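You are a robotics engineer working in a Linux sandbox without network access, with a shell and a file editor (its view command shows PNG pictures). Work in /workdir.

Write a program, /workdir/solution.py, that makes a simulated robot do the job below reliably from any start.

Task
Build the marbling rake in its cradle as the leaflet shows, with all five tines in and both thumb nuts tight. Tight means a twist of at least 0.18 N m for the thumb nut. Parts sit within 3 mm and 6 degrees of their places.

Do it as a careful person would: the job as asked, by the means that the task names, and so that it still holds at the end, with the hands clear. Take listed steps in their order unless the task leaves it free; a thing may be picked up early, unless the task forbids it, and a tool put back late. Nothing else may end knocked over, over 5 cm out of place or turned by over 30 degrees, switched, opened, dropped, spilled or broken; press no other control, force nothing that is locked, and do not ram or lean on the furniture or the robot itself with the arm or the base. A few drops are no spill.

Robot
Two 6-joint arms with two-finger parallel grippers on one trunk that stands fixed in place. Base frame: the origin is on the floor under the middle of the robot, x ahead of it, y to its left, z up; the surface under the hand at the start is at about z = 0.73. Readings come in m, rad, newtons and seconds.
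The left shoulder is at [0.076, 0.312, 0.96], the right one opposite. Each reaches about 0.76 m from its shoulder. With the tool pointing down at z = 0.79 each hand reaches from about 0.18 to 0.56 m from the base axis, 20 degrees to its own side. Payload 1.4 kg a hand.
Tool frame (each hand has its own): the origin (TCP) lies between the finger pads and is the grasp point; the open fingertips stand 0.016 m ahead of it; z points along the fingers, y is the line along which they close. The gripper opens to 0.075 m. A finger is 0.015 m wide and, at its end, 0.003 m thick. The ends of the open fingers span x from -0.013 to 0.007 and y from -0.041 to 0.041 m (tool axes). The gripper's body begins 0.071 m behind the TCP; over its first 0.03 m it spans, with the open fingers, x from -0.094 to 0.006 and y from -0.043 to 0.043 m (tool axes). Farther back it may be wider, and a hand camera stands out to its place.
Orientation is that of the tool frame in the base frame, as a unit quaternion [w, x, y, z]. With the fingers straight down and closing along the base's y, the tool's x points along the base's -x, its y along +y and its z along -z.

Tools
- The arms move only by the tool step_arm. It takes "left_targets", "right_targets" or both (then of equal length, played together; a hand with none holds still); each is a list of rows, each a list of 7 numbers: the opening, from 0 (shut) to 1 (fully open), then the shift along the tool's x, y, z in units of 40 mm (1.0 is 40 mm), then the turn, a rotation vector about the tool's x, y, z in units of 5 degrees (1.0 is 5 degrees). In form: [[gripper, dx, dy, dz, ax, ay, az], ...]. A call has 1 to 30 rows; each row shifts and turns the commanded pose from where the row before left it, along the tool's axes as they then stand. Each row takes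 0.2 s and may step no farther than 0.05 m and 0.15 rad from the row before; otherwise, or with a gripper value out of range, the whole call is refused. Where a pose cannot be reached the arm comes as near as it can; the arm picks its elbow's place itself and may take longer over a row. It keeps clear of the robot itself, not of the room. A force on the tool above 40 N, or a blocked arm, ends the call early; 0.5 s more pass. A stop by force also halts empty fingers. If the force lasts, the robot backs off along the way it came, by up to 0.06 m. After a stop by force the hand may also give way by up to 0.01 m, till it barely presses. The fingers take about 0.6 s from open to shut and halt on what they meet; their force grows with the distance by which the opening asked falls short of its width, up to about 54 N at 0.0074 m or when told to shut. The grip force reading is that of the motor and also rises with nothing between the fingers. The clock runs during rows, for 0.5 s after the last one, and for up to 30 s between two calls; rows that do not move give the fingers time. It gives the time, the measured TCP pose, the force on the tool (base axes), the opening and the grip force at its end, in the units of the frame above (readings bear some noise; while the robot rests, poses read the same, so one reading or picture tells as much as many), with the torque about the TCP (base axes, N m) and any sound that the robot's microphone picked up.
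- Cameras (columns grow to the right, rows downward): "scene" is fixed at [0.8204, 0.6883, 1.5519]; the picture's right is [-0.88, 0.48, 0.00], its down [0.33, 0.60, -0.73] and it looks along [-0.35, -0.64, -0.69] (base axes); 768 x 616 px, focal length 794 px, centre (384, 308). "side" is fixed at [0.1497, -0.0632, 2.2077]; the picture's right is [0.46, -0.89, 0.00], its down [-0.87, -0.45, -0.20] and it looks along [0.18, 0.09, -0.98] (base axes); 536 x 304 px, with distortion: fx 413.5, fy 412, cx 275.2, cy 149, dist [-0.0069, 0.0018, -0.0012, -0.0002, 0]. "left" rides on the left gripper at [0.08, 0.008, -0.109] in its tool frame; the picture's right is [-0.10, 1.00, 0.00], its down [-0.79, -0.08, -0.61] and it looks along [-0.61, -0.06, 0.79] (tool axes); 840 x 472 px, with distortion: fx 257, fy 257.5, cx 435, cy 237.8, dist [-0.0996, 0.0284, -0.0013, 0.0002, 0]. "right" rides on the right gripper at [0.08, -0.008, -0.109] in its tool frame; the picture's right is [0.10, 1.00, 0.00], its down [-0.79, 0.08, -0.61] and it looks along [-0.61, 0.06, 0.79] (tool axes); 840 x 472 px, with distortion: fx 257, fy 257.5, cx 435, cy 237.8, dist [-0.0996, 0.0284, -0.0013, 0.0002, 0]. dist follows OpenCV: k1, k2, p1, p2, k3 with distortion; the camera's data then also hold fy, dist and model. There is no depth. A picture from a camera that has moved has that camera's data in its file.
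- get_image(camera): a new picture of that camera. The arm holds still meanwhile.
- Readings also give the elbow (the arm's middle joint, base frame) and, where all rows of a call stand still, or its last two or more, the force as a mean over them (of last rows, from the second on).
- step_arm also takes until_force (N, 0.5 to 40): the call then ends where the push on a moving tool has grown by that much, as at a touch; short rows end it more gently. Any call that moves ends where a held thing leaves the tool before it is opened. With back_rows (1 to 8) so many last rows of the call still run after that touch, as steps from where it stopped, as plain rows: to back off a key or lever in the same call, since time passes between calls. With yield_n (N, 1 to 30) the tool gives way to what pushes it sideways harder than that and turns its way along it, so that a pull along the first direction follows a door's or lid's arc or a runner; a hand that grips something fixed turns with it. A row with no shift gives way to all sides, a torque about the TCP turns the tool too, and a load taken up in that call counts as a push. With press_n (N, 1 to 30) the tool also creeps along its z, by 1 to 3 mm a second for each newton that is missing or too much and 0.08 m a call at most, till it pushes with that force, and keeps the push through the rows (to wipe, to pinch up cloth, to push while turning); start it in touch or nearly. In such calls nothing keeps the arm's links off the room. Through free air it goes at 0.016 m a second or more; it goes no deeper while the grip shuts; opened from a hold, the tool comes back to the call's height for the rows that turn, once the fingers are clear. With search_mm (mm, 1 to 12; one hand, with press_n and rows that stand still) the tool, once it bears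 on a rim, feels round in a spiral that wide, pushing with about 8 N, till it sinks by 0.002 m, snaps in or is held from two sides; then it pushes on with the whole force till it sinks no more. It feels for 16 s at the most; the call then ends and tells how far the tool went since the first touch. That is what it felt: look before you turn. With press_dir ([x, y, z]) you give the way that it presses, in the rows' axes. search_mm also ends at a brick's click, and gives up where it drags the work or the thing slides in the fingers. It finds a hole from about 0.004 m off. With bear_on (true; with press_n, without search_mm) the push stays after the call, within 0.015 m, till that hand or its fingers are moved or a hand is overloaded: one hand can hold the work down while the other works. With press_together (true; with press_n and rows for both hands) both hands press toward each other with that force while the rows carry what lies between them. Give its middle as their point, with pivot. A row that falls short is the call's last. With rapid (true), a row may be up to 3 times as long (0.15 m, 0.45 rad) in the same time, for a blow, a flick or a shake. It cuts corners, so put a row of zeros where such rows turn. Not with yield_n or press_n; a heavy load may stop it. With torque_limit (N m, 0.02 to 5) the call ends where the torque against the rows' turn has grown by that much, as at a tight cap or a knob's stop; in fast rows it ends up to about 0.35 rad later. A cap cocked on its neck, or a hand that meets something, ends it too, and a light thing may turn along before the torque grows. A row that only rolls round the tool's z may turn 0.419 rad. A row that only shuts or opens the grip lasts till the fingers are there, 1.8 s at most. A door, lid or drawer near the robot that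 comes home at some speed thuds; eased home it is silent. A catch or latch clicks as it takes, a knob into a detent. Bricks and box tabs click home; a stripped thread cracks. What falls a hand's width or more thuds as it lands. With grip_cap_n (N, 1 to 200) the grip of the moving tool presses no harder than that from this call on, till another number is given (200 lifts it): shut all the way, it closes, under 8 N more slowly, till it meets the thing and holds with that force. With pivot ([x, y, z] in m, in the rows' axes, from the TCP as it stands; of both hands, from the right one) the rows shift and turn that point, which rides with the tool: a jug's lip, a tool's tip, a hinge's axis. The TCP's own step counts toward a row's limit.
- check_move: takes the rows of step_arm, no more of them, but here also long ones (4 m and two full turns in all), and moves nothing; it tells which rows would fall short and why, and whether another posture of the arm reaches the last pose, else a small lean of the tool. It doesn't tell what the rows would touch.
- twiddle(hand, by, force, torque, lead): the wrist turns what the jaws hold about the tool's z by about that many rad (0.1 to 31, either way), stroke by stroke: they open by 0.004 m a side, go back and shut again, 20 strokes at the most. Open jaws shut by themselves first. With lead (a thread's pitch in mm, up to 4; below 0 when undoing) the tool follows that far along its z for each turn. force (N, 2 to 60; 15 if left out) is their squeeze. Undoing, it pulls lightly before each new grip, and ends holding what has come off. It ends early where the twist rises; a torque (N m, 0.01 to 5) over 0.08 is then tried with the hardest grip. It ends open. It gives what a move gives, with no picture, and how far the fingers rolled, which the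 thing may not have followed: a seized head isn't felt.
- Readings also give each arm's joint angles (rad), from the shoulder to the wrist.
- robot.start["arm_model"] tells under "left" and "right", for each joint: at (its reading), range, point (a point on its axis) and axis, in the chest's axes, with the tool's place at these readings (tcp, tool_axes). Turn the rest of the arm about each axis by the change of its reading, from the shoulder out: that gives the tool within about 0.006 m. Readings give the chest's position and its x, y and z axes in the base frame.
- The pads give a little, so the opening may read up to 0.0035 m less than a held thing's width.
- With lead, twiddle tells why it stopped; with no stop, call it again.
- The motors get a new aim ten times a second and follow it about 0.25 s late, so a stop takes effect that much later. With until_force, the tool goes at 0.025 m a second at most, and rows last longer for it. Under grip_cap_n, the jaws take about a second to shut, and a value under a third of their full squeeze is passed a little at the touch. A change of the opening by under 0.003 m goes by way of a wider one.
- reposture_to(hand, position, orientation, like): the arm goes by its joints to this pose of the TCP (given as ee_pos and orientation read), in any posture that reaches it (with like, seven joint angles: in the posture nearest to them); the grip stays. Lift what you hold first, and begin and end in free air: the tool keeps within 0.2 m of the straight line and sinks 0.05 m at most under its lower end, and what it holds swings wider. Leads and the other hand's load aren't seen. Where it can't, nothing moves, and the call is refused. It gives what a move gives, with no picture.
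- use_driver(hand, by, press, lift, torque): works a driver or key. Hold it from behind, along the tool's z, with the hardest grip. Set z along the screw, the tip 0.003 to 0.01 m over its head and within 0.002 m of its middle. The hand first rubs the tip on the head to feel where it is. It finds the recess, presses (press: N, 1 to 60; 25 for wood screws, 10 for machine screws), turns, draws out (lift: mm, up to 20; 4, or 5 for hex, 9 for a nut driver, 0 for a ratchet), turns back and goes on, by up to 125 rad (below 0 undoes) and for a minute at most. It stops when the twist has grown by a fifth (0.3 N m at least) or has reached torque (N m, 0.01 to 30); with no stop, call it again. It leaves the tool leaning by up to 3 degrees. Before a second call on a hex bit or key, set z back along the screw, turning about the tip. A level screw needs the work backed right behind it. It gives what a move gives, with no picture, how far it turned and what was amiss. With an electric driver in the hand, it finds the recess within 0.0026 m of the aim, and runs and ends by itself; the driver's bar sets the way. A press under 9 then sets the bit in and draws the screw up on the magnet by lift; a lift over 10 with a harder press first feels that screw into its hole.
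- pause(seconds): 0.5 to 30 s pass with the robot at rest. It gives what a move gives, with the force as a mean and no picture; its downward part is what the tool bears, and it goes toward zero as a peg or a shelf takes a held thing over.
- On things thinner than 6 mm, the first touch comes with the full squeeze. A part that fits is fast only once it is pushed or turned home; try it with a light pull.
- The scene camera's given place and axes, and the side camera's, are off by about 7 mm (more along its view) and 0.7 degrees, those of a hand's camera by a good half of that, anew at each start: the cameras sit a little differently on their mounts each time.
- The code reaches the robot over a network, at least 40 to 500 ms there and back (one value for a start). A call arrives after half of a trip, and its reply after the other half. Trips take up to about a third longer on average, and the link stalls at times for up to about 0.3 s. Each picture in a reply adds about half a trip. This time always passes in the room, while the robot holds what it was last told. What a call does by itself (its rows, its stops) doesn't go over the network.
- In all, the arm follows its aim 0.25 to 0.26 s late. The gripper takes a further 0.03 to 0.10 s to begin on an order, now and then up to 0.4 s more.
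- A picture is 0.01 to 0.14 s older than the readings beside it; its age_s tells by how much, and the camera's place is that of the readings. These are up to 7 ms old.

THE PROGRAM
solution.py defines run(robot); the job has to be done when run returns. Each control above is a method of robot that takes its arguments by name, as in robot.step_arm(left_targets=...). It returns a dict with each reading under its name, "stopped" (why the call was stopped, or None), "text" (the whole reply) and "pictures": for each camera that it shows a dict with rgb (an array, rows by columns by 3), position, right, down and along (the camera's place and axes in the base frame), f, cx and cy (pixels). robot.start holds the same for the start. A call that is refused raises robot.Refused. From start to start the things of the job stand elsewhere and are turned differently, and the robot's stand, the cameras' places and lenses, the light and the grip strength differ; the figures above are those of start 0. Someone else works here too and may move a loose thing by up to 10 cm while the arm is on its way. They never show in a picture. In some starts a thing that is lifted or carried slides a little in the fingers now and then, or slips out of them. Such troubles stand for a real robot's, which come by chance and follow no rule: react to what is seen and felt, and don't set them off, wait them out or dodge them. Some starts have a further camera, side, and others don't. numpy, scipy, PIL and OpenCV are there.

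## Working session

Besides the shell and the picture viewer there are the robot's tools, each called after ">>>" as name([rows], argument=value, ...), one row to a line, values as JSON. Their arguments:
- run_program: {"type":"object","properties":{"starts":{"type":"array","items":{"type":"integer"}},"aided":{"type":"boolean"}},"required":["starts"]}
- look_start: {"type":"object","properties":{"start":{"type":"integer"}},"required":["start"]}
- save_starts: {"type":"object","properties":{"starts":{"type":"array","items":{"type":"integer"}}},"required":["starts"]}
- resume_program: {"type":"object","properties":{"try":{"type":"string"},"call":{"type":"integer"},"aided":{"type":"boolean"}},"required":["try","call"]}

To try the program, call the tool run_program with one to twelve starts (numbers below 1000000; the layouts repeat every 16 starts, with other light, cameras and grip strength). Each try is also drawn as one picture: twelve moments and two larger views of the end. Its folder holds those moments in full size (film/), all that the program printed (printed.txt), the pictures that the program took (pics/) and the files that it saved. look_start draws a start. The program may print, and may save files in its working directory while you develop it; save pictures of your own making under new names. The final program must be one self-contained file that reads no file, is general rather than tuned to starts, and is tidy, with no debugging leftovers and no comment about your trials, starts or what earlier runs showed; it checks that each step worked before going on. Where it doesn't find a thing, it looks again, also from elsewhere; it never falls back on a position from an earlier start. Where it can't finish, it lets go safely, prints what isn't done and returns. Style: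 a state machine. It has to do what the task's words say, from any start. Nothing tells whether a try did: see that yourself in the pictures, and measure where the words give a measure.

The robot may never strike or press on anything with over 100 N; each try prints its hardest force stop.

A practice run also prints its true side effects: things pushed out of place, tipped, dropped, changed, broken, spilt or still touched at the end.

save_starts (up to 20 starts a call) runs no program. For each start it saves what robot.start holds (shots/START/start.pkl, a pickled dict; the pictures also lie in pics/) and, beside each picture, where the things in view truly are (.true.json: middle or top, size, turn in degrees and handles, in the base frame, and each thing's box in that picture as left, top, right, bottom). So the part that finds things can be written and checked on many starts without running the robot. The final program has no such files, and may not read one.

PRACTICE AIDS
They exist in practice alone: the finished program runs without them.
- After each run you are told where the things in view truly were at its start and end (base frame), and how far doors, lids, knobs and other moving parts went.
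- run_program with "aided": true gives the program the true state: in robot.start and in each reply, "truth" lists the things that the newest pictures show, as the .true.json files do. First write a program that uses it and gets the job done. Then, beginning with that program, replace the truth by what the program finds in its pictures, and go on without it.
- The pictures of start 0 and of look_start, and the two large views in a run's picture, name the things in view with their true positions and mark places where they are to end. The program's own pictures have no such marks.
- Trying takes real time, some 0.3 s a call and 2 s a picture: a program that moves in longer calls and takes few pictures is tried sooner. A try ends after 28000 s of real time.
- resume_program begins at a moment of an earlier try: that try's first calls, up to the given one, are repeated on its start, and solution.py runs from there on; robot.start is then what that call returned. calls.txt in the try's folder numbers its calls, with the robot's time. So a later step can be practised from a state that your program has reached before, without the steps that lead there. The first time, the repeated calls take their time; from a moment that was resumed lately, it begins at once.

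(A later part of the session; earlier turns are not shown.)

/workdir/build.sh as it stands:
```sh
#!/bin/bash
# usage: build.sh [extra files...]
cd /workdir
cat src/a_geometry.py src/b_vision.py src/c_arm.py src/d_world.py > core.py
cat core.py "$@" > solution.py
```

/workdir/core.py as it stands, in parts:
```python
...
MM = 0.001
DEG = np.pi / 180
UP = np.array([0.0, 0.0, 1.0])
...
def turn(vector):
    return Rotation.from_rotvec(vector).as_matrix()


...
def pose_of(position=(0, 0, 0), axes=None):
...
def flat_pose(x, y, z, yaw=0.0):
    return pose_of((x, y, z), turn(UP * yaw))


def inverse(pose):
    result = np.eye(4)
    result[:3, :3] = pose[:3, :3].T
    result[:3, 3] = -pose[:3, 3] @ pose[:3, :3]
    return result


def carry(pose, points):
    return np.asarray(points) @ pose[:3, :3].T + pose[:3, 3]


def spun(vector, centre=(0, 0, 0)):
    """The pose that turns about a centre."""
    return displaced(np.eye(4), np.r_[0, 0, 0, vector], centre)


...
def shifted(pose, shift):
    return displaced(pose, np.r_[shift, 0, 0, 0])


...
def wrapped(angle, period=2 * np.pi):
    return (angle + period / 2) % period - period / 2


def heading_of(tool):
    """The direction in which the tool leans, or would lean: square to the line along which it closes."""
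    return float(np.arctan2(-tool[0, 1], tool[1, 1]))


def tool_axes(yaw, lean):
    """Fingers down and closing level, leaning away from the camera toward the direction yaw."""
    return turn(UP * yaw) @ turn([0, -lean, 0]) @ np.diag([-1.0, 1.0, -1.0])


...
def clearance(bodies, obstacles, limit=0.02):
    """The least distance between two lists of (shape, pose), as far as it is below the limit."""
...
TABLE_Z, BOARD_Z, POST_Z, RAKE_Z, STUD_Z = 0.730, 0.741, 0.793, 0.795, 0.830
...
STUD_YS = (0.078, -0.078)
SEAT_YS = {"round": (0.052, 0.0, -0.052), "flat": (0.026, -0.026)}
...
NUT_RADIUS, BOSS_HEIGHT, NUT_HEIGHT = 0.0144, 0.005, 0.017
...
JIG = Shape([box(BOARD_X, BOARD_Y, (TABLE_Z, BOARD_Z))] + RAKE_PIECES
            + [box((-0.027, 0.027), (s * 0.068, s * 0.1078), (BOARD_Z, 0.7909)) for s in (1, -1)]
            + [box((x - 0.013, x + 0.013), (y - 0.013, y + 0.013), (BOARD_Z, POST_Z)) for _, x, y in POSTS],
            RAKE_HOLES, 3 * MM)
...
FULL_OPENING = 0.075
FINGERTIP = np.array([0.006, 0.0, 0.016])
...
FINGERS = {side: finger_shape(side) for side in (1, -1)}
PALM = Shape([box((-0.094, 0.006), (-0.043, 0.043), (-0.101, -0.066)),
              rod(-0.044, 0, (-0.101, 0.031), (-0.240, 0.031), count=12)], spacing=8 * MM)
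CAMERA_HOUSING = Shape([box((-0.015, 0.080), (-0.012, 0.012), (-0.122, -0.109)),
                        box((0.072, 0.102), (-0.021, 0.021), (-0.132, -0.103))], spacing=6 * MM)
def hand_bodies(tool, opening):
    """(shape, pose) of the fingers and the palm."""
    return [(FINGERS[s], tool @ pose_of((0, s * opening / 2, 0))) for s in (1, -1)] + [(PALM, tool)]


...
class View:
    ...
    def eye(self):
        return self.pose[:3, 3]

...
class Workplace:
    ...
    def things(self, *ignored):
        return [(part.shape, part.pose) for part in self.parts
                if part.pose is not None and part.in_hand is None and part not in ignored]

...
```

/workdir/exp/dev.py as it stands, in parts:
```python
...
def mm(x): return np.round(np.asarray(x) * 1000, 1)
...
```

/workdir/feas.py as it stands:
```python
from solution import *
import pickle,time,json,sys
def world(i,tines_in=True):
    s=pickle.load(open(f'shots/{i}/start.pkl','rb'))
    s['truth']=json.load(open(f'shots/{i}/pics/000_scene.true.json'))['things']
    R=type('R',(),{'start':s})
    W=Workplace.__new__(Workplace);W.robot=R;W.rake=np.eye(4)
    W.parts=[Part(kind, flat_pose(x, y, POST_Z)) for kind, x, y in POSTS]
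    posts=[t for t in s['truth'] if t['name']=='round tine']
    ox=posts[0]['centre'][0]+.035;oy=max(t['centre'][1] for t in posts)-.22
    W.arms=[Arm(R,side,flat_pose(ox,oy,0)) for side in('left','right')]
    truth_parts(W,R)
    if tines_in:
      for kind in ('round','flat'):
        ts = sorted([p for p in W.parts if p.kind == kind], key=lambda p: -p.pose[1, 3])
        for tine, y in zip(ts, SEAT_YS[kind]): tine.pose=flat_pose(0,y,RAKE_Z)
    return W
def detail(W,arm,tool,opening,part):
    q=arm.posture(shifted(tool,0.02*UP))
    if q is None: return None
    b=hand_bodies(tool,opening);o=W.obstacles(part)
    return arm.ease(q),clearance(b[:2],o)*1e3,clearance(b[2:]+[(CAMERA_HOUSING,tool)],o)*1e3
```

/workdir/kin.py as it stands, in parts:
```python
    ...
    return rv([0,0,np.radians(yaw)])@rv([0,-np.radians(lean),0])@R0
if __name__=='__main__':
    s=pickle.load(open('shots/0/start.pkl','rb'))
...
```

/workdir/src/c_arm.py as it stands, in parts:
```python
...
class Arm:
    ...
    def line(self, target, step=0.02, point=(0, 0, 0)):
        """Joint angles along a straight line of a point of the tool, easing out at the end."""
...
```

```bash
cd /workdir && cat > src/e_grips.py <<'E'
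# ---------------------------------------------------------------- choosing grips

PAD = FINGERTIP - (3.5 * MM, 0, 3 * MM)
PAD_END = FINGERTIP - (5.5 * MM, 0, 1.5 * MM)
SPARE_OPENING = 0.016
REGRASP_WORTH = 0.5


def grip_pose(centre, yaw, lean, pad=PAD):
    """The tool's pose that has a spot of the pads on either side of the centre."""
    axes = tool_axes(yaw, lean)
    return pose_of(centre - axes @ pad, axes)


class Grips:
    """The ways to hold a kind of part, the turns that leave it alike, and how it can be tipped to lie on a table."""

    def __init__(self, holds, turns, tips, rise):
        """A hold is (centre, yaw, width, greatest lean, worth); only those of full worth serve to fit the part."""
        rows = [(grip_pose(np.array(centre), yaw * DEG, lean * DEG, pad), width, worth >= 1,
                 worth * share * (1 - 0.15 * abs(abs(wrapped(lean * DEG, np.pi)) - 30 * DEG)))
                for centre, yaw, width, most, worth in holds for lean in np.arange(-most, most + 1, 5)
                for pad, share in ((PAD, 1.0), (PAD_END, 0.7))]
        self.poses, self.widths, self.fitting, self.worth = (np.array(column) for column in zip(*rows))
        self.turns = np.array([spun(UP * angle) for angle in np.arange(turns) * 2 * np.pi / turns])
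        self.tips, self.rise = np.multiply(tips, DEG), rise


GRIPS = {
    "round": Grips([((0, 0, 0.007), 0, 0.014, 60, 1)], 24, [(0, -84, 0)], 0.064),
    "flat": Grips([((0, 0, 0.007), 0, 0.016, 60, 1), ((0, 0, 0.007), 90, 0.012, 60, 1)],
                  2, [(0, -84, 0), (84, 0, 0)], 0.064),
    "handle": Grips([((0, 0, 0.033), 0, 0.064, 90, 1.2), ((0, 0, 0.033), 90, 0.014, 60, 1)]
                    + [((0, y, 0.036), 90, 0.014, 60, 0.9) for y in (-0.02, 0.02)]
                    + [((0, y, 0.007), 90, 0.028, 60, 0.6) for y in (-0.08, -0.05, 0.05, 0.08)], 2, [(0, 0, 0)], 0.035),
    "nut": Grips([((0, 0, 0.011), 0, 0.029, 180, 1)], 24, [(0, 0, 0), (0, 90, 0)], 0.035),
}
WOBBLES = np.array([np.eye(4)] + [spun(sign * 10 * DEG * axis, PAD) for axis in np.eye(3)[::2] for sign in (1, -1)])
FINGER_CORNERS = np.vstack([np.vstack(FINGERS[s].pieces[::3]) + (0, s * 0.02, 0) for s in (1, -1)])
BODY_CORNERS = np.vstack([PALM.pieces[0], CAMERA_HOUSING.pieces[1]])


def finger_worth(gap):
    return np.clip(gap / (2.5 * MM) - 0.1, 0, 1)


def body_worth(gap):
    return np.clip(gap / (12 * MM) - 0.25, 0, 1)


def table_worth(tools):
    """For an array of poses: how well the hand keeps clear of the table."""
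    fingers, body = ((tools[..., 2, :3] @ corners.T).min(-1) + tools[..., 2, 3] - TABLE_Z
                     for corners in (FINGER_CORNERS, BODY_CORNERS))
    return np.minimum(finger_worth(fingers), body_worth(body))


def reach_worth(arm, tools, *moves):
    """For an array of poses: how well the arm takes them, and those that the moves make of them."""
    ease = np.min([arm.ease(move @ tools) for move in (np.eye(4), *moves)], axis=0)
    return np.sqrt(ease.clip(0)) * (table_worth(tools) > 0)


def room_worth(tool, opening, obstacles):
    """How well the hand keeps clear of the obstacles: 1 with room to spare, 0 when it may touch."""
    bodies = hand_bodies(tool, min(opening, FULL_OPENING)) + [(CAMERA_HOUSING, tool)]
    worth = body_worth(clearance(bodies[2:], obstacles, 15 * MM))
    return worth and min(worth, finger_worth(clearance(bodies[:2], obstacles, 2.75 * MM)))


def best_of(bounds, factor):
    """The greatest product of a bound and its costly factor, which is 1 at most, and its index."""
    best = (0.0, None)
    for flat in np.argsort(-bounds, axis=None):
        index = np.unravel_index(flat, bounds.shape)
        if bounds[index] <= 1.03 * best[0]:
            break
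        best = max(best, (bounds[index] * factor(*index), index), key=lambda choice: choice[0])
    return best


def way_in(tool, opening, obstacles):
    """The direction from which the open hand best comes to a pose, and how well it keeps clear on the way."""
    best, there = (0.0, UP), room_worth(tool, opening, obstacles)
    for way in (UP, UP - tool[:3, 2], 0.2 * UP - tool[:3, 2]):
        way = way / np.linalg.norm(way)
        if best[0] < there:
            worth = min(there, *(room_worth(shifted(tool, far * way), opening, obstacles) for far in (0.012, 0.024, 0.036)))
            best = max(best, (worth, way), key=lambda choice: choice[0])
    return best


def lying(shape, axes, spot):
    """The pose in which a shape with these axes lies on the table, with its middle over a spot."""
    lowest = (np.vstack(shape.pieces) @ axes[2]).min()
    return pose_of((*(spot - axes[:2] @ (shape.low + shape.high) / 2), TABLE_Z - lowest), axes)


class Route:
    """Rates the ways to bring a part to its seat, if need be by laying it down and taking it anew."""

    def __init__(self, place, part, seat):
        self.place, self.part, self.grips = place, part, GRIPS[part.kind]
        self.obstacles, self.seats = place.obstacles(part), seat @ self.grips.turns
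        self.moves = [pose_of(UP * self.grips.rise)]
        self.seat_moves = self.moves + [spun(-UP * angle * DEG, seat[:3, 3]) for angle in (30, 60) if part.kind == "nut"]
        rests = (lying(part.shape, turn(UP * yaw * DEG) @ turn(tip), spot)
                 for spot in place.spots for tip in self.grips.tips for yaw in range(0, 360, 30))
        self.rests = np.array([rest for rest in rests if clearance([(part.shape, rest)], [(JIG, np.eye(4))] + place.things(part), 0.04) >= 0.04])
        tools = np.stack([self.rests, self.rests @ spun(UP * np.pi)])[:, :, None] @ self.grips.poses
        self.at_rests = np.array([reach_worth(arm, tools, *self.moves) for arm in place.arms]) * table_worth(tools)
        self.onward = np.array([[fitting and self.to_seat(arm, pose, width)[0]
                                 for pose, width, fitting in zip(self.grips.poses, self.grips.widths, self.grips.fitting)]
                                for arm in place.arms], float)
        for _ in range(3):
            self.rest_worths = REGRASP_WORTH * (self.at_rests * (self.onward * self.grips.worth)[:, None, None]).max((0, 1, 3))
            self.onward = np.maximum(self.onward, (self.at_rests * self.rest_worths[:, None]).max((1, 2)))

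    def to_seat(self, arm, grip, width):
        """The worth of a grip for fitting the part, and the part's pose in the seat."""
        tools = self.seats @ grip
        sideways = abs(np.array([heading_of(tool) for tool in tools]))
        worth, index = best_of(reach_worth(arm, tools, *self.seat_moves) * (1 - 0.04 * sideways),
                               lambda k: min(room_worth(move @ tools[k], width + 0.006, self.obstacles)
                                             for move in (np.eye(4), *self.seat_moves[1:])))
        return worth, index and self.seats[index]

    def to_rest(self, arm, grip, width):
        """The worth of laying the part down from a grip, and its pose on the table."""
        poses = np.stack([self.rests, self.rests @ spun(UP * np.pi)])
        worth, index = best_of(reach_worth(arm, poses @ grip, *self.moves) * self.rest_worths,
                               lambda *k: room_worth(poses[k] @ grip, width + SPARE_OPENING, self.obstacles))
        return worth, index and poses[index]

    def take(self, obstacles):
        """The worth of the best way to take the part from where it lies, the arm, the grip's number and the tool's pose."""
        arms, grips = self.place.arms, self.grips
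        obstacles = obstacles + [(self.part.shape, self.part.pose)]
        tools = (self.part.pose @ grips.turns)[:, None, None] @ grips.poses[:, None] @ WOBBLES
        bounds = np.array([reach_worth(arm, tools, *self.moves) for arm in arms]) * (self.onward * grips.worth)[:, None, :, None]
        bounds *= 1 - 0.04 * abs(np.arctan2(-tools[..., 0, 1], tools[..., 1, 1]))
        bounds[..., 1:] *= 0 if self.part.kind in SEAT_YS else 0.5
        worth, index = best_of(bounds, lambda a, *k: way_in(tools[k], grips.widths[k[1]] + SPARE_OPENING, obstacles)[0])
        return (worth, arms[index[0]], index[2], tools[index[1:]], index[3]) if index else (0.0, None, None, None, None)
E
cat > t9.py <<'E'
from feas import *
import sys
TILT={1:None}
def prep(W):
    b=W.arms[0].calibration.base
    W.spots=[carry(b,(x,y,0))[:2] for x in (0.29,0.35) for y in (-0.2,-0.1,0,0.1,0.2)]
def show(W,part,seat,tag):
    t=time.time();r=Route(W,part,seat);t1=time.time()
    w,arm,g,tool,wob=r.take(r.obstacles)
    if arm is None: print('  ',tag,'NONE','%.1f %.1f'%(t1-t,time.time()-t1));return r
    G=r.grips; grip=G.poses[g]
    d=r.to_seat(arm,grip,G.widths[g])[0] if G.fitting[g] else 0
    lean=np.arctan2(grip[2,0],-grip[2,2])/DEG
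    print('  ',tag,'%.2f'%w,arm.side[0],'w',mm(G.widths[g]),'y',mm(carry(grip,PAD)[1]),'lean %.0f'%lean,'pad',g%2,'wob',wob,'head %.0f'%(heading_of(tool)/DEG),'direct %.2f onward %.2f'%(d,r.onward[W.arms.index(arm),g]),'t %.1f %.1f'%(t1-t,time.time()-t1))
    return r
if __name__=='__main__':
  for i in map(int,sys.argv[1:]):
    W=world(i);prep(W);print(i)
    h=[p for p in W.parts if p.kind=='handle'][0]
    show(W,h,flat_pose(0,0,0.809),'handle')
    h.pose=flat_pose(0,0,.809)
    nuts=sorted([p for p in W.parts if p.kind=='nut'],key=lambda p:-p.pose[1,3])
    for n,y in zip(nuts,STUD_YS):
        if i==8 and n.pose[1,3]<0: n.pose=n.pose@spun((np.pi,0,0),(0,0,NUT_HEIGHT/2))
        show(W,n,flat_pose(0,y,.827),'nut %s'%mm(n.pose[:2,3]))
E
./build.sh src/e_tines.py src/f_handle.py src/e_grips.py exp/dev.py; (python t9.py 0 1 2 3 4 5 6 7 > /tmp/a.txt & python t9.py 8 9 10 11 12 13 14 15 > /tmp/b.txt; wait; cat /tmp/a.txt /tmp/b.txt)
```

```text
0
   handle 0.24 l w 64.0 y 0.0 lean -45 pad 0 wob 0 head 6 direct 1.00 onward 1.00 t 1.0 0.1
   nut [-85. 301.] 0.97 l w 29.0 y 0.0 lean -30 pad 0 wob 0 head -50 direct 1.00 onward 1.00 t 1.9 0.1
   nut [-45. -82.] 0.96 r w 29.0 y 0.0 lean -35 pad 0 wob 0 head 9 direct 0.98 onward 0.98 t 2.0 0.2
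1
   handle 1.17 l w 64.0 y 0.0 lean -35 pad 0 wob 0 head -15 direct 1.00 onward 1.00 t 0.8 0.0
   nut [-100.  202.] NONE 2.6 0.6
   nut [148. -55.] 0.79 r w 29.0 y 0.0 lean -45 pad 0 wob 0 head 52 direct 0.99 onward 0.99 t 2.0 0.2
2
   handle 0.99 r w 64.0 y 0.0 lean -35 pad 0 wob 0 head -0 direct 1.00 onward 1.00 t 1.1 0.1
   nut [32. 37.] NONE 1.9 3.2
   nut [-67. -69.] 1.00 r w 29.0 y 0.0 lean -30 pad 0 wob 0 head -4 direct 1.00 onward 1.00 t 1.9 0.1
3
   handle 0.83 l w 14.0 y 0.0 lean -55 pad 0 wob 0 head -12 direct 0.90 onward 0.90 t 1.0 0.1
   nut [52. 74.] NONE 1.9 1.5
   nut [-76.  21.] 0.96 r w 29.0 y 0.0 lean -30 pad 0 wob 0 head -7 direct 0.97 onward 0.97 t 2.0 0.1
4
   handle 1.16 r w 64.0 y 0.0 lean -40 pad 0 wob 0 head 6 direct 1.00 onward 1.00 t 0.8 0.0
   nut [-37. 300.] 0.95 l w 29.0 y 0.0 lean -30 pad 0 wob 0 head -76 direct 1.00 onward 1.00 t 2.0 0.2
   nut [-60. 123.] 0.98 l w 29.0 y 0.0 lean -30 pad 0 wob 0 head 11 direct 0.99 onward 0.99 t 2.2 0.2
5
   handle 1.19 r w 64.0 y 0.0 lean -30 pad 0 wob 0 head 9 direct 1.00 onward 1.00 t 1.1 0.0
   nut [ 21. 132.] 0.54 l w 29.0 y 0.0 lean -40 pad 0 wob 0 head -100 direct 1.00 onward 1.00 t 1.8 0.7
   nut [-63.  48.] 1.00 r w 29.0 y 0.0 lean -30 pad 0 wob 0 head -0 direct 1.00 onward 1.00 t 1.7 0.1
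6
   handle 0.58 r w 14.0 y -0.0 lean -35 pad 0 wob 0 head -2 direct 0.00 onward 0.58 t 1.2 0.0
   nut [-84. 187.] 1.00 l w 29.0 y 0.0 lean -30 pad 0 wob 0 head -6 direct 1.00 onward 1.00 t 2.0 0.1
   nut [-101.   -8.] 0.67 r w 29.0 y 0.0 lean -30 pad 1 wob 0 head -7 direct 0.97 onward 0.97 t 1.9 0.5
7
   handle 0.15 l w 14.0 y 0.0 lean -55 pad 0 wob 3 head -62 direct 0.94 onward 0.94 t 0.7 0.4
   nut [101. 268.] 1.00 l w 29.0 y 0.0 lean -30 pad 0 wob 0 head -6 direct 1.00 onward 1.00 t 2.0 0.1
   nut [-103.   77.] 0.46 r w 29.0 y 0.0 lean -15 pad 1 wob 0 head -7 direct 1.00 onward 1.00 t 1.9 1.2
8
   handle 1.20 l w 64.0 y 0.0 lean -30 pad 0 wob 0 head -2 direct 1.00 onward 1.00 t 1.0 0.0
   nut [-117.   50.] 1.00 l w 29.0 y 0.0 lean -30 pad 0 wob 0 head -2 direct 1.00 onward 1.00 t 2.3 0.1
   nut [-122. -209.] 0.07 r w 29.0 y 0.0 lean -140 pad 1 wob 0 head 103 direct 0.00 onward 0.36 t 1.8 0.4
9
   handle 0.39 r w 14.0 y 0.0 lean -55 pad 0 wob 1 head 65 direct 0.89 onward 0.89 t 1.3 0.1
   nut [-114.   51.] 1.00 l w 29.0 y 0.0 lean -30 pad 0 wob 0 head -7 direct 1.00 onward 1.00 t 2.2 0.1
   nut [-81. -55.] 0.97 r w 29.0 y 0.0 lean -30 pad 0 wob 0 head 5 direct 0.97 onward 0.97 t 2.5 0.2
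10
   handle 1.17 r w 64.0 y 0.0 lean -30 pad 0 wob 0 head 41 direct 1.00 onward 1.00 t 0.8 0.0
   nut [ 83. 260.] 1.00 l w 29.0 y 0.0 lean -30 pad 0 wob 0 head -4 direct 1.00 onward 1.00 t 2.1 0.1
   nut [ 110. -146.] 0.99 r w 29.0 y 0.0 lean -25 pad 0 wob 0 head 0 direct 1.00 onward 1.00 t 2.3 0.3
11
   handle 0.59 l w 14.0 y 0.0 lean -55 pad 0 wob 0 head -67 direct 0.90 onward 0.90 t 1.6 0.1
   nut [-44. -63.] 0.97 l w 29.0 y 0.0 lean -40 pad 0 wob 0 head -6 direct 1.00 onward 1.00 t 2.5 0.1
   nut [ 157. -139.] 0.40 r w 29.0 y 0.0 lean -50 pad 0 wob 0 head 34 direct 0.98 onward 0.98 t 2.0 0.4
12
   handle 1.16 r w 64.0 y 0.0 lean -40 pad 0 wob 0 head -9 direct 1.00 onward 1.00 t 1.0 0.0
   nut [ 62. 137.] 0.80 l w 29.0 y 0.0 lean -30 pad 0 wob 0 head 20 direct 1.00 onward 1.00 t 2.0 0.2
   nut [   0. -298.] 0.91 r w 29.0 y 0.0 lean -30 pad 0 wob 0 head 85 direct 0.97 onward 0.97 t 1.7 0.2
13
   handle 1.17 r w 64.0 y 0.0 lean -30 pad 0 wob 0 head -35 direct 1.00 onward 1.00 t 1.2 0.1
   nut [ 57. 152.] 0.97 l w 29.0 y 0.0 lean -25 pad 0 wob 0 head -28 direct 1.00 onward 1.00 t 3.2 0.2
   nut [  22. -238.] 1.00 r w 29.0 y 0.0 lean -30 pad 0 wob 0 head -0 direct 1.00 onward 1.00 t 2.5 0.1
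14
   handle 1.17 r w 64.0 y 0.0 lean -35 pad 0 wob 0 head -23 direct 1.00 onward 1.00 t 0.9 0.0
   nut [-23. 301.] 0.95 l w 29.0 y 0.0 lean -30 pad 0 wob 0 head -73 direct 1.00 onward 1.00 t 1.7 0.2
   nut [-129.  -45.] 1.00 r w 29.0 y 0.0 lean -30 pad 0 wob 0 head -1 direct 1.00 onward 1.00 t 1.6 0.1
15
   handle 0.12 r w 14.0 y -20.0 lean -55 pad 0 wob 4 head 70 direct 0.00 onward 0.58 t 0.8 0.1
   nut [-30.   6.] 0.96 l w 29.0 y 0.0 lean -45 pad 0 wob 0 head 2 direct 1.00 onward 1.00 t 1.7 0.2
   nut [-131.    2.] 0.97 r w 29.0 y 0.0 lean -30 pad 0 wob 0 head -4 direct 0.97 onward 0.97 t 1.9 0.1
```

```bash
cd /workdir && cat > t10.py <<'E'
from t9 import *
def scan(W,part,centres,yaws,leans,sides,width,top=4,pads=(PAD,PAD_END)):
    obs=W.obstacles(part)+[(part.shape,part.pose)]
    rows=list(itertools.product(centres,yaws,leans,sides,range(len(pads))))
    T=np.array([part.pose@spun(turn(UP*y*DEG)@[s*DEG,0,0],c)@grip_pose(np.array(c),y*DEG,l*DEG,pads[p]) for c,y,l,s,p in rows])
    for s in sorted(set(np.abs(sides))):
      for a in W.arms:
        b=reach_worth(a,T,pose_of(UP*.03))*np.array([abs(r[3])==s for r in rows])
        w,k=best_of(b,lambda k:way_in(T[k],width,obs)[0])
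        if k: print('   side',s,a.side,'%.2f'%w,rows[k[0]],'reach %.2f'%b[k],np.round(detail(W,a,T[k],width,part),2))
if __name__=='__main__':
  for i,k in ((2,1),(3,0)):
    for stage in ('bare','tines','handle'):
        W=world(i,stage!='bare');print(i,stage)
        h=[p for p in W.parts if p.kind=='handle'][0]
        if stage=='handle': h.pose=flat_pose(0,0,.809)
        n=[p for p in W.parts if p.kind=='nut' and p.pose[0,3]>0][0]
        scan(W,n,[(0,0,.011),(0,0,.014)],range(-180,180,10),range(-20,61,4),(-20,-10,0,10,20),0.039)
E
python t10.py
```

```text
2 bareTraceback (most recent call last):
  File "/workdir/t10.py", line 18, in <module>
    scan(W,n,[(0,0,.011),(0,0,.014)],range(-180,180,10),range(-20,61,4),(-20,-10,0,10,20),0.039)
    ~~~~^^^^^^^^^^^^^^^^^^^^^^^^^^^^^^^^^^^^^^^^^^^^^^^^^^^^^^^^^^^^^^^^^^^^^^^^^^^^^^^^^^^^^^^^
  File "/workdir/t10.py", line 10, in scan
    if k: print('   side',s,a.side,'%.2f'%w,rows[k[0]],'reach %.2f'%b[k],np.round(detail(W,a,T[k],width,part),2))
                                                                                  ~~~~~~^^^^^^^^^^^^^^^^^^^^^
  File "/workdir/feas.py", line 22, in detail
    return arm.ease(q),clearance(b[:2],o)*1e3,clearance(b[2:]+[(CAMERA_HOUSING,tool)],o)*1e3
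           ~~~~~~~~^^^
  File "/workdir/solution.py", line 722, in ease
    joints = self.calibration.postures(tools)
  File "/workdir/solution.py", line 626, in postures
    return self.chain.elbow_up(inverse(base) @ tools @ inverse(flange)) - self.state[self.OFFSETS]
                               ~~~~~~~~~~~~~~^~~~~~~
ValueError: matmul: Input operand 1 has a mismatch in its core dimension 0, with gufunc signature (n?,k),(k,m?)->(n?,m?) (size 6 is different from 4)
```

```bash
cd /workdir && sed -i 's/return arm.ease(q),/return arm.ease(tool),/' feas.py && python t10.py
```

```text
2 bare
   side 10 right 0.05 ((0, 0, 0.011), -150, 12, 10, 0) reach 0.10 [ 0.24  1.52 10.55]
   side 20 right 0.47 ((0, 0, 0.014), -140, 12, 20, 0) reach 0.60 [ 0.49  2.35 12.43]
2 tines
   side 10 right 0.05 ((0, 0, 0.011), -150, 12, 10, 0) reach 0.10 [ 0.24  1.52 10.55]
   side 20 right 0.47 ((0, 0, 0.014), -140, 12, 20, 0) reach 0.60 [ 0.49  2.35 12.43]
2 handle
3 bare
   side 0 left 0.08 ((0, 0, 0.014), -10, 28, 0, 0) reach 0.73 [0.65 2.01 4.27]
   side 10 left 0.43 ((0, 0, 0.014), -10, 24, -10, 0) reach 0.67 [ 0.57  3.35 10.74]
   side 20 left 0.69 ((0, 0, 0.014), -10, 24, -20, 0) reach 0.92 [ 0.93  2.25 11.99]
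3 tines
   side 0 left 0.08 ((0, 0, 0.014), -10, 28, 0, 0) reach 0.73 [0.65 2.01 4.27]
   side 10 left 0.43 ((0, 0, 0.014), -10, 24, -10, 0) reach 0.67 [ 0.57  3.35 10.74]
   side 20 left 0.69 ((0, 0, 0.014), -10, 24, -20, 0) reach 0.92 [ 0.93  2.25 11.99]
3 handle
   side 10 left 0.13 ((0, 0, 0.014), -20, 24, -10, 0) reach 0.47 [0.38 1.57 6.25]
   side 20 left 0.25 ((0, 0, 0.014), -10, 20, -20, 0) reach 0.52 [0.41 2.39 8.83]
```

```bash
cd /workdir && cat > t11.py <<'E'
from t10 import *
import solution
def rw(tool,opening,obstacles):
    b=hand_bodies(tool,opening)+[(CAMERA_HOUSING,tool)]
    w=body_worth(clearance(b[2:],obstacles,.015))
    up=[(s,shifted(p,2*MM*UP)) for s,p in b[:2]]
    return w and min(w,finger_worth(clearance(up,obstacles,2.75*MM)))
solution.room_worth=rw
for i,k in ((2,1),(3,0)):
    for stage in ('tines','handle'):
        W=world(i,stage!='bare');print(i,stage)
        h=[p for p in W.parts if p.kind=='handle'][0]
        if stage=='handle': h.pose=flat_pose(0,0,.809)
        n=[p for p in W.parts if p.kind=='nut' and p.pose[0,3]>0][0]
        scan(W,n,[(0,0,.012)],range(-180,180,10),range(-20,41,4),(-25,-20,-15,-10,0,10,15,20,25),0.037,pads=(PAD,FINGERTIP-(2*MM,0,3*MM)))
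E
time python t11.py
```

```text
2 tines
   side 15 right 0.27 ((0, 0, 0.012), -150, 12, 15, 1) reach 0.69 [0.59 2.18 7.62]
   side 20 right 0.54 ((0, 0, 0.012), -140, 16, 20, 1) reach 0.94 [0.96 1.16 9.94]
   side 25 left 0.03 ((0, 0, 0.012), -170, 16, -25, 1) reach 0.30 [ 0.25 -0.37 11.5 ]
   side 25 right 0.36 ((0, 0, 0.012), -140, 12, 25, 0) reach 0.77 [ 0.67 -0.57  9.2 ]
2 handle
3 tines
   side 0 left 0.11 ((0, 0, 0.012), -10, 28, 0, 1) reach 0.70 [0.61 3.03 4.83]
   side 10 left 0.45 ((0, 0, 0.012), -10, 24, -10, 1) reach 0.64 [ 0.53  3.94 11.43]
   side 15 left 0.60 ((0, 0, 0.012), -10, 24, -15, 1) reach 0.80 [ 0.74  2.9  11.97]
   side 20 left 0.57 ((0, 0, 0.012), -10, 24, -20, 1) reach 0.91 [ 0.9   1.17 12.73]
   side 25 left 0.49 ((0, 0, 0.012), -20, 28, -25, 1) reach 1.00 [ 1.   -0.51  8.84]
3 handle
   side 10 left 0.10 ((0, 0, 0.012), -10, 24, -10, 1) reach 0.64 [0.53 3.94 4.96]
   side 15 left 0.15 ((0, 0, 0.012), -20, 24, -15, 1) reach 0.56 [0.44 2.9  6.26]
   side 20 left 0.26 ((0, 0, 0.012), -10, 20, -20, 1) reach 0.46 [0.35 1.22 9.82]
   side 25 left 0.31 ((0, 0, 0.012), -10, 20, -25, 1) reach 0.68 [ 0.56 -0.43  9.75]
real	0m35.122s
user	0m35.035s
sys	0m0.179s
```

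```bash
cd /workdir && python - <<'E'
s=open('src/e_grips.py').read()
i=s.index('def grip_pose(');j=s.index('FINGER_CORNERS =')
s=s[:i]+'''def grip_pose(centre, yaw, lean, side=0.0, pad=PAD):
    """The tool's pose that has a spot of the pads on either side of the centre; side tips the closing line."""
    axes = turn(UP * yaw) @ turn([side, 0, 0]) @ tool_axes(0, lean)
    return pose_of(centre - axes @ pad, axes)


def holds(centre, yaw, width, leans, worth=1.0, skews=(0,), sides=(0,), pads=(PAD,)):
    """Rows of (grip, width, whether it serves to fit the part, worth); only square grips of full worth do."""
    for lean, skew, side, pad in itertools.product(range(leans[0], leans[1] + 1, 5), skews, sides, pads):
        share = (1.0 if pad is PAD else 0.7) * (1 - 0.15 * abs(abs(wrapped(lean * DEG, np.pi)) - 30 * DEG))
        share *= np.exp(-(abs(skew) + 1.5 * abs(side)) / 40)
        yield (grip_pose(np.array(centre), (yaw + skew) * DEG, lean * DEG, side * DEG, pad), width,
               worth >= 1 and not skew and not side, worth * share)


class Grips:
    """The ways to hold a kind of part, the turns that leave it alike, and how it can be tipped to lie on a table."""

    def __init__(self, turns, tips, rise, *rows):
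        self.turns = np.array([spun(UP * angle) for angle in np.arange(turns) * 2 * np.pi / turns])
        self.tips, self.rise = np.multiply(tips, DEG), rise
        self.poses, self.widths, self.fitting, self.worth = (np.array(column) for column in zip(*itertools.chain(*rows)))


GRIPS = {
    "round": Grips(24, [(0, -84, 0)], 0.064, holds((0, 0, 0.007), 0, 0.014, (-70, 70), pads=(PAD, PAD_END))),
    "flat": Grips(2, [(0, -84, 0), (84, 0, 0)], 0.064,
                  holds((0, 0, 0.007), 0, 0.016, (-70, 70), pads=(PAD, PAD_END)),
                  holds((0, 0, 0.007), 90, 0.012, (-70, 70), pads=(PAD, PAD_END))),
    "handle": Grips(2, [(0, 0, 0)], 0.035, holds((0, 0, 0.033), 0, 0.064, (-90, 90), 1.2),
                    holds((0, 0, 0.033), 90, 0.014, (-60, 60)),
                    holds((0, 0, 0.035), 0, 0.064, (25, 60), 0.9, (-10, 0, 10), (-10, 0, 10)),
                    *(holds((0, y, 0.038), 90, 0.014, (30, 65), 0.9, (-25, -12, 0, 12, 25), (-10, 0, 10)) for y in (-0.02, 0.02)),
                    *(holds((0, y, 0.007), 90, 0.028, (15, 50), 0.6, (-12, 0, 12)) for y in (-0.08, -0.05, 0.05, 0.08))),
    "nut": Grips(24, [(0, 0, 0), (0, 90, 0)], 0.035, holds((0, 0, 0.011), 0, 0.029, (-180, 175), pads=(PAD, PAD_END)),
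                 holds((0, 0, 0.012), 0, 0.029, (0, 50), 1.0, (0,), (-19, -14, -8, 8, 14, 19), (PAD, PAD_EDGE))),
}
'''+s[j:]
s=s.replace('''SPARE_OPENING = 0.016''','''PAD_EDGE = FINGERTIP - (2 * MM, 0, 3 * MM)
SPARE_OPENING = 0.012''')
s=s.replace('''    return np.minimum(finger_worth(fingers), body_worth(body))''','''    return np.minimum(finger_worth(fingers + 1.5 * MM), body_worth(body))''')
s=s.replace('''    return worth and min(worth, finger_worth(clearance(bodies[:2], obstacles, 2.75 * MM)))''','''    fingers = [(shape, shifted(pose, 1.5 * MM * UP)) for shape, pose in bodies[:2]]
    return worth and min(worth, finger_worth(clearance(fingers, obstacles, 2.75 * MM)))''')
i=s.index("        tools = (self.part.pose @ grips.turns)[:, None, None]")
s=s[:i]+'''        tools = (self.part.pose @ grips.turns)[:, None] @ grips.poses
        bounds = np.array([reach_worth(arm, tools, *self.moves) for arm in arms]) * (self.onward * grips.worth)[:, None]
        bounds *= 1 - 0.04 * abs(np.arctan2(-tools[..., 0, 1], tools[..., 1, 1]))
        worth, index = best_of(bounds, lambda _, *k: way_in(tools[k], grips.widths[k[1]] + SPARE_OPENING, obstacles)[0])
        return (worth, arms[index[0]], index[2], tools[index[1:]]) if index else (0.0, None, None, None)
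'''
open('src/e_grips.py','w').write(s)
s=open('t9.py').read()
s=s.replace('w,arm,g,tool,wob=','w,arm,g,tool=').replace("'pad',g%2,'wob',wob,","'pad',mm(carry(inverse(grip),(0,carry(grip,PAD)[1],0))[0]*0),'close',np.round(np.arcsin(grip[:3,1])/DEG),")
s=s.replace("lean=np.arctan2(grip[2,0],-grip[2,2])/DEG","lean=np.arctan2(-grip[2,0],-grip[2,2])/DEG").replace("'pad',mm(carry(inverse(grip),(0,carry(grip,PAD)[1],0))[0]*0),","")
s=s.replace("    h.pose=flat_pose(0,0,.809)\n","    if i not in (2,3): h.pose=flat_pose(0,0,.809)\n")
open('t9.py','w').write(s)
E
./build.sh src/e_tines.py src/f_handle.py src/e_grips.py exp/dev.py; (python t9.py 0 2 3 6  > /tmp/a.txt & python t9.py 7 8 9 11 15 > /tmp/b.txt; wait; cat /tmp/a.txt /tmp/b.txt)
```

```text
0
   handle 0.24 l w 64.0 y 0.0 lean 45 close [ 0. 90.  0.] head 6 direct 1.00 onward 1.00 t 1.2 0.1
   nut [-85. 301.] 0.97 l w 29.0 y 0.0 lean 30 close [ 0. 90.  0.] head -50 direct 1.00 onward 1.00 t 2.3 0.1
   nut [-45. -82.] 0.96 r w 29.0 y 0.0 lean 35 close [ 0. 90.  0.] head 9 direct 0.98 onward 0.98 t 2.6 0.1
2
   handle 0.99 r w 64.0 y 0.0 lean 35 close [ 0. 90.  0.] head -0 direct 1.00 onward 1.00 t 0.4 0.1
   nut [32. 37.] 0.06 r w 29.0 y 0.0 lean 10 close [ 0. 71. 19.] head -0 direct 0.00 onward 0.45 t 2.0 5.8
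   nut [-67. -69.] 1.00 r w 29.0 y 0.0 lean 30 close [ 0. 90.  0.] head -4 direct 1.00 onward 1.00 t 3.4 0.1
3
   handle 0.83 l w 14.0 y 0.0 lean 55 close [-90.   0.   0.] head -12 direct 0.90 onward 0.90 t 1.0 0.0
   nut [52. 74.] 0.12 l w 29.0 y -0.0 lean 25 close [  0.  76. -14.] head -8 direct 0.00 onward 0.50 t 2.1 1.7
   nut [-76.  21.] 0.96 r w 29.0 y 0.0 lean 30 close [ 0. 90.  0.] head -7 direct 0.97 onward 0.97 t 2.3 0.0
6
   handle 0.58 r w 14.0 y -0.0 lean 35 close [-90.   0.   0.] head -2 direct 0.00 onward 0.58 t 0.8 0.0
   nut [-84. 187.] 1.00 l w 29.0 y 0.0 lean 30 close [ 0. 90.  0.] head -6 direct 1.00 onward 1.00 t 2.4 0.1
   nut [-101.   -8.] 0.67 r w 29.0 y 0.0 lean 30 close [ 0. 90.  0.] head -7 direct 0.97 onward 0.97 t 2.4 0.4
7
   handle 0.19 r w 64.0 y 0.0 lean 30 close [ 10.  76. -10.] head 24 direct 0.00 onward 0.60 t 0.8 0.3
   nut [101. 268.] 1.00 l w 29.0 y 0.0 lean 30 close [ 0. 90.  0.] head -6 direct 1.00 onward 1.00 t 2.3 0.1
   nut [-103.   77.] 0.76 r w 29.0 y 0.0 lean 30 close [ 0. 90.  0.] head -7 direct 1.00 onward 1.00 t 2.5 0.5
8
   handle 1.20 l w 64.0 y 0.0 lean 30 close [ 0. 90.  0.] head -2 direct 1.00 onward 1.00 t 0.7 0.0
   nut [-117.   50.] 1.00 l w 29.0 y 0.0 lean 30 close [ 0. 90.  0.] head -2 direct 1.00 onward 1.00 t 2.5 0.1
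   nut [-122. -209.] 0.07 r w 29.0 y 0.0 lean 140 close [ 0. 90.  0.] head 103 direct 0.00 onward 0.36 t 2.8 0.5
9
   handle 0.33 r w 14.0 y -20.0 lean 55 close [-78.  12.   0.] head 61 direct 0.00 onward 0.58 t 0.9 0.1
   nut [-114.   51.] 1.00 l w 29.0 y 0.0 lean 30 close [ 0. 90.  0.] head -7 direct 1.00 onward 1.00 t 2.9 0.1
   nut [-81. -55.] 0.97 r w 29.0 y 0.0 lean 30 close [ 0. 90.  0.] head 5 direct 0.97 onward 0.97 t 2.7 0.1
11
   handle 0.59 l w 14.0 y 0.0 lean 55 close [-90.   0.   0.] head -67 direct 0.90 onward 0.90 t 0.7 0.0
   nut [-44. -63.] 0.97 l w 29.0 y 0.0 lean 40 close [ 0. 90.  0.] head -6 direct 1.00 onward 1.00 t 2.6 0.1
   nut [ 157. -139.] 0.40 r w 29.0 y 0.0 lean 50 close [ 0. 90.  0.] head 34 direct 0.98 onward 0.98 t 2.2 0.2
15
   handle 0.09 r w 14.0 y -20.0 lean 55 close [-80.   0. -10.] head 64 direct 0.00 onward 0.58 t 0.7 0.2
   nut [-30.   6.] 0.96 l w 29.0 y 0.0 lean 45 close [ 0. 90.  0.] head 2 direct 1.00 onward 1.00 t 2.2 0.1
   nut [-131.    2.] 0.97 r w 29.0 y 0.0 lean 30 close [ 0. 90.  0.] head -4 direct 0.97 onward 0.97 t 2.6 0.0
```

```bash
cd /workdir && cat > t12.py <<'E'
from t9 import *
for i in (0,7,9,15):
    W=world(i);prep(W)
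    h=[p for p in W.parts if p.kind=='handle'][0]
    r=Route(W,h,flat_pose(0,0,.809));w,arm,g,tool=r.take(r.obstacles)
    op=min(r.grips.widths[g]+SPARE_OPENING,.075)
    print(i,w,np.round(detail(W,arm,tool,op,h),2),way_in(tool,op,r.obstacles+[(h.shape,h.pose)]))
    b=hand_bodies(tool,op)+[(CAMERA_HOUSING,tool)]
    print([[round(clearance([x],[o])*1e3) for x in b] for o in W.obstacles()[:2]+[(h.shape,h.pose)]])
W=world(8);prep(W)
n=[p for p in W.parts if p.kind=='nut' and p.pose[1,3]<0][0];n.pose=n.pose@spun((np.pi,0,0),(0,0,NUT_HEIGHT/2))
for step in range(4):
    r=Route(W,n,flat_pose(0,-.078,.827));w,arm,g,tool=r.take(r.obstacles)
    print('take',w,arm.side,np.round(detail(W,arm,tool,.041,n),2),tool[:3,2],tool[:3,0])
    grip=r.grips.poses[g]
    if r.to_seat(arm,grip,.029)[0]>0: break
    w,p=r.to_rest(arm,grip,.029);tool=p@grip
    print('rest',w,mm(p[:3,3]),p[:3,2],np.round(detail(W,arm,tool,.041,n),2),tool[:3,2],tool[:3,0]);n.pose=p
E
python t12.py; grep -h -o '"name": "rake leaflet"[^}]*' shots/*/pics/*.true.json | cut -c1-130 | sort | uniq | head -20
```

```text
0 0.24479594727127935 [ 0.42 20.    7.86] (np.float64(0.404708985146073), array([0., 0., 1.]))
[[20, 20, 20, 8], [20, 20, 20, 20], [5, 5, 20, 20]]
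7 0.1897066763141039 [ 0.62 20.   15.17] (np.float64(0.9999999999999999), array([0., 0., 1.]))
[[20, 20, 20, 17], [20, 20, 20, 20], [6, 4, 20, 20]]
9 0.32972406918591785 [ 1.   18.86 16.03] (np.float64(0.9459412128491238), array([0., 0., 1.]))
[[19, 20, 20, 16], [20, 20, 20, 20], [4, 3, 20, 20]]
15 0.0865029647998482 [ 0.82 20.    6.65] (np.float64(0.3037662608943621), array([0., 0., 1.]))
[[20, 20, 16, 7], [20, 20, 20, 20], [5, 5, 20, 20]]
take 0.05124043122102205 right [0.52 1.15 6.92] [ 0.55 -0.34 -0.77] [ 0.65 -0.41  0.64]
rest 0.35723308730223213 [-272.4  -54.3  744.4] [0.87 0.5  0.  ] [ 1.    9.22 12.17] [ 0.66  0.38 -0.64] [-0.56 -0.32 -0.77]
take 0.9021611667031711 left [ 1.    2.57 20.  ] [-0.32 -0.44 -0.84] [-0.81 -0.32  0.48]
```

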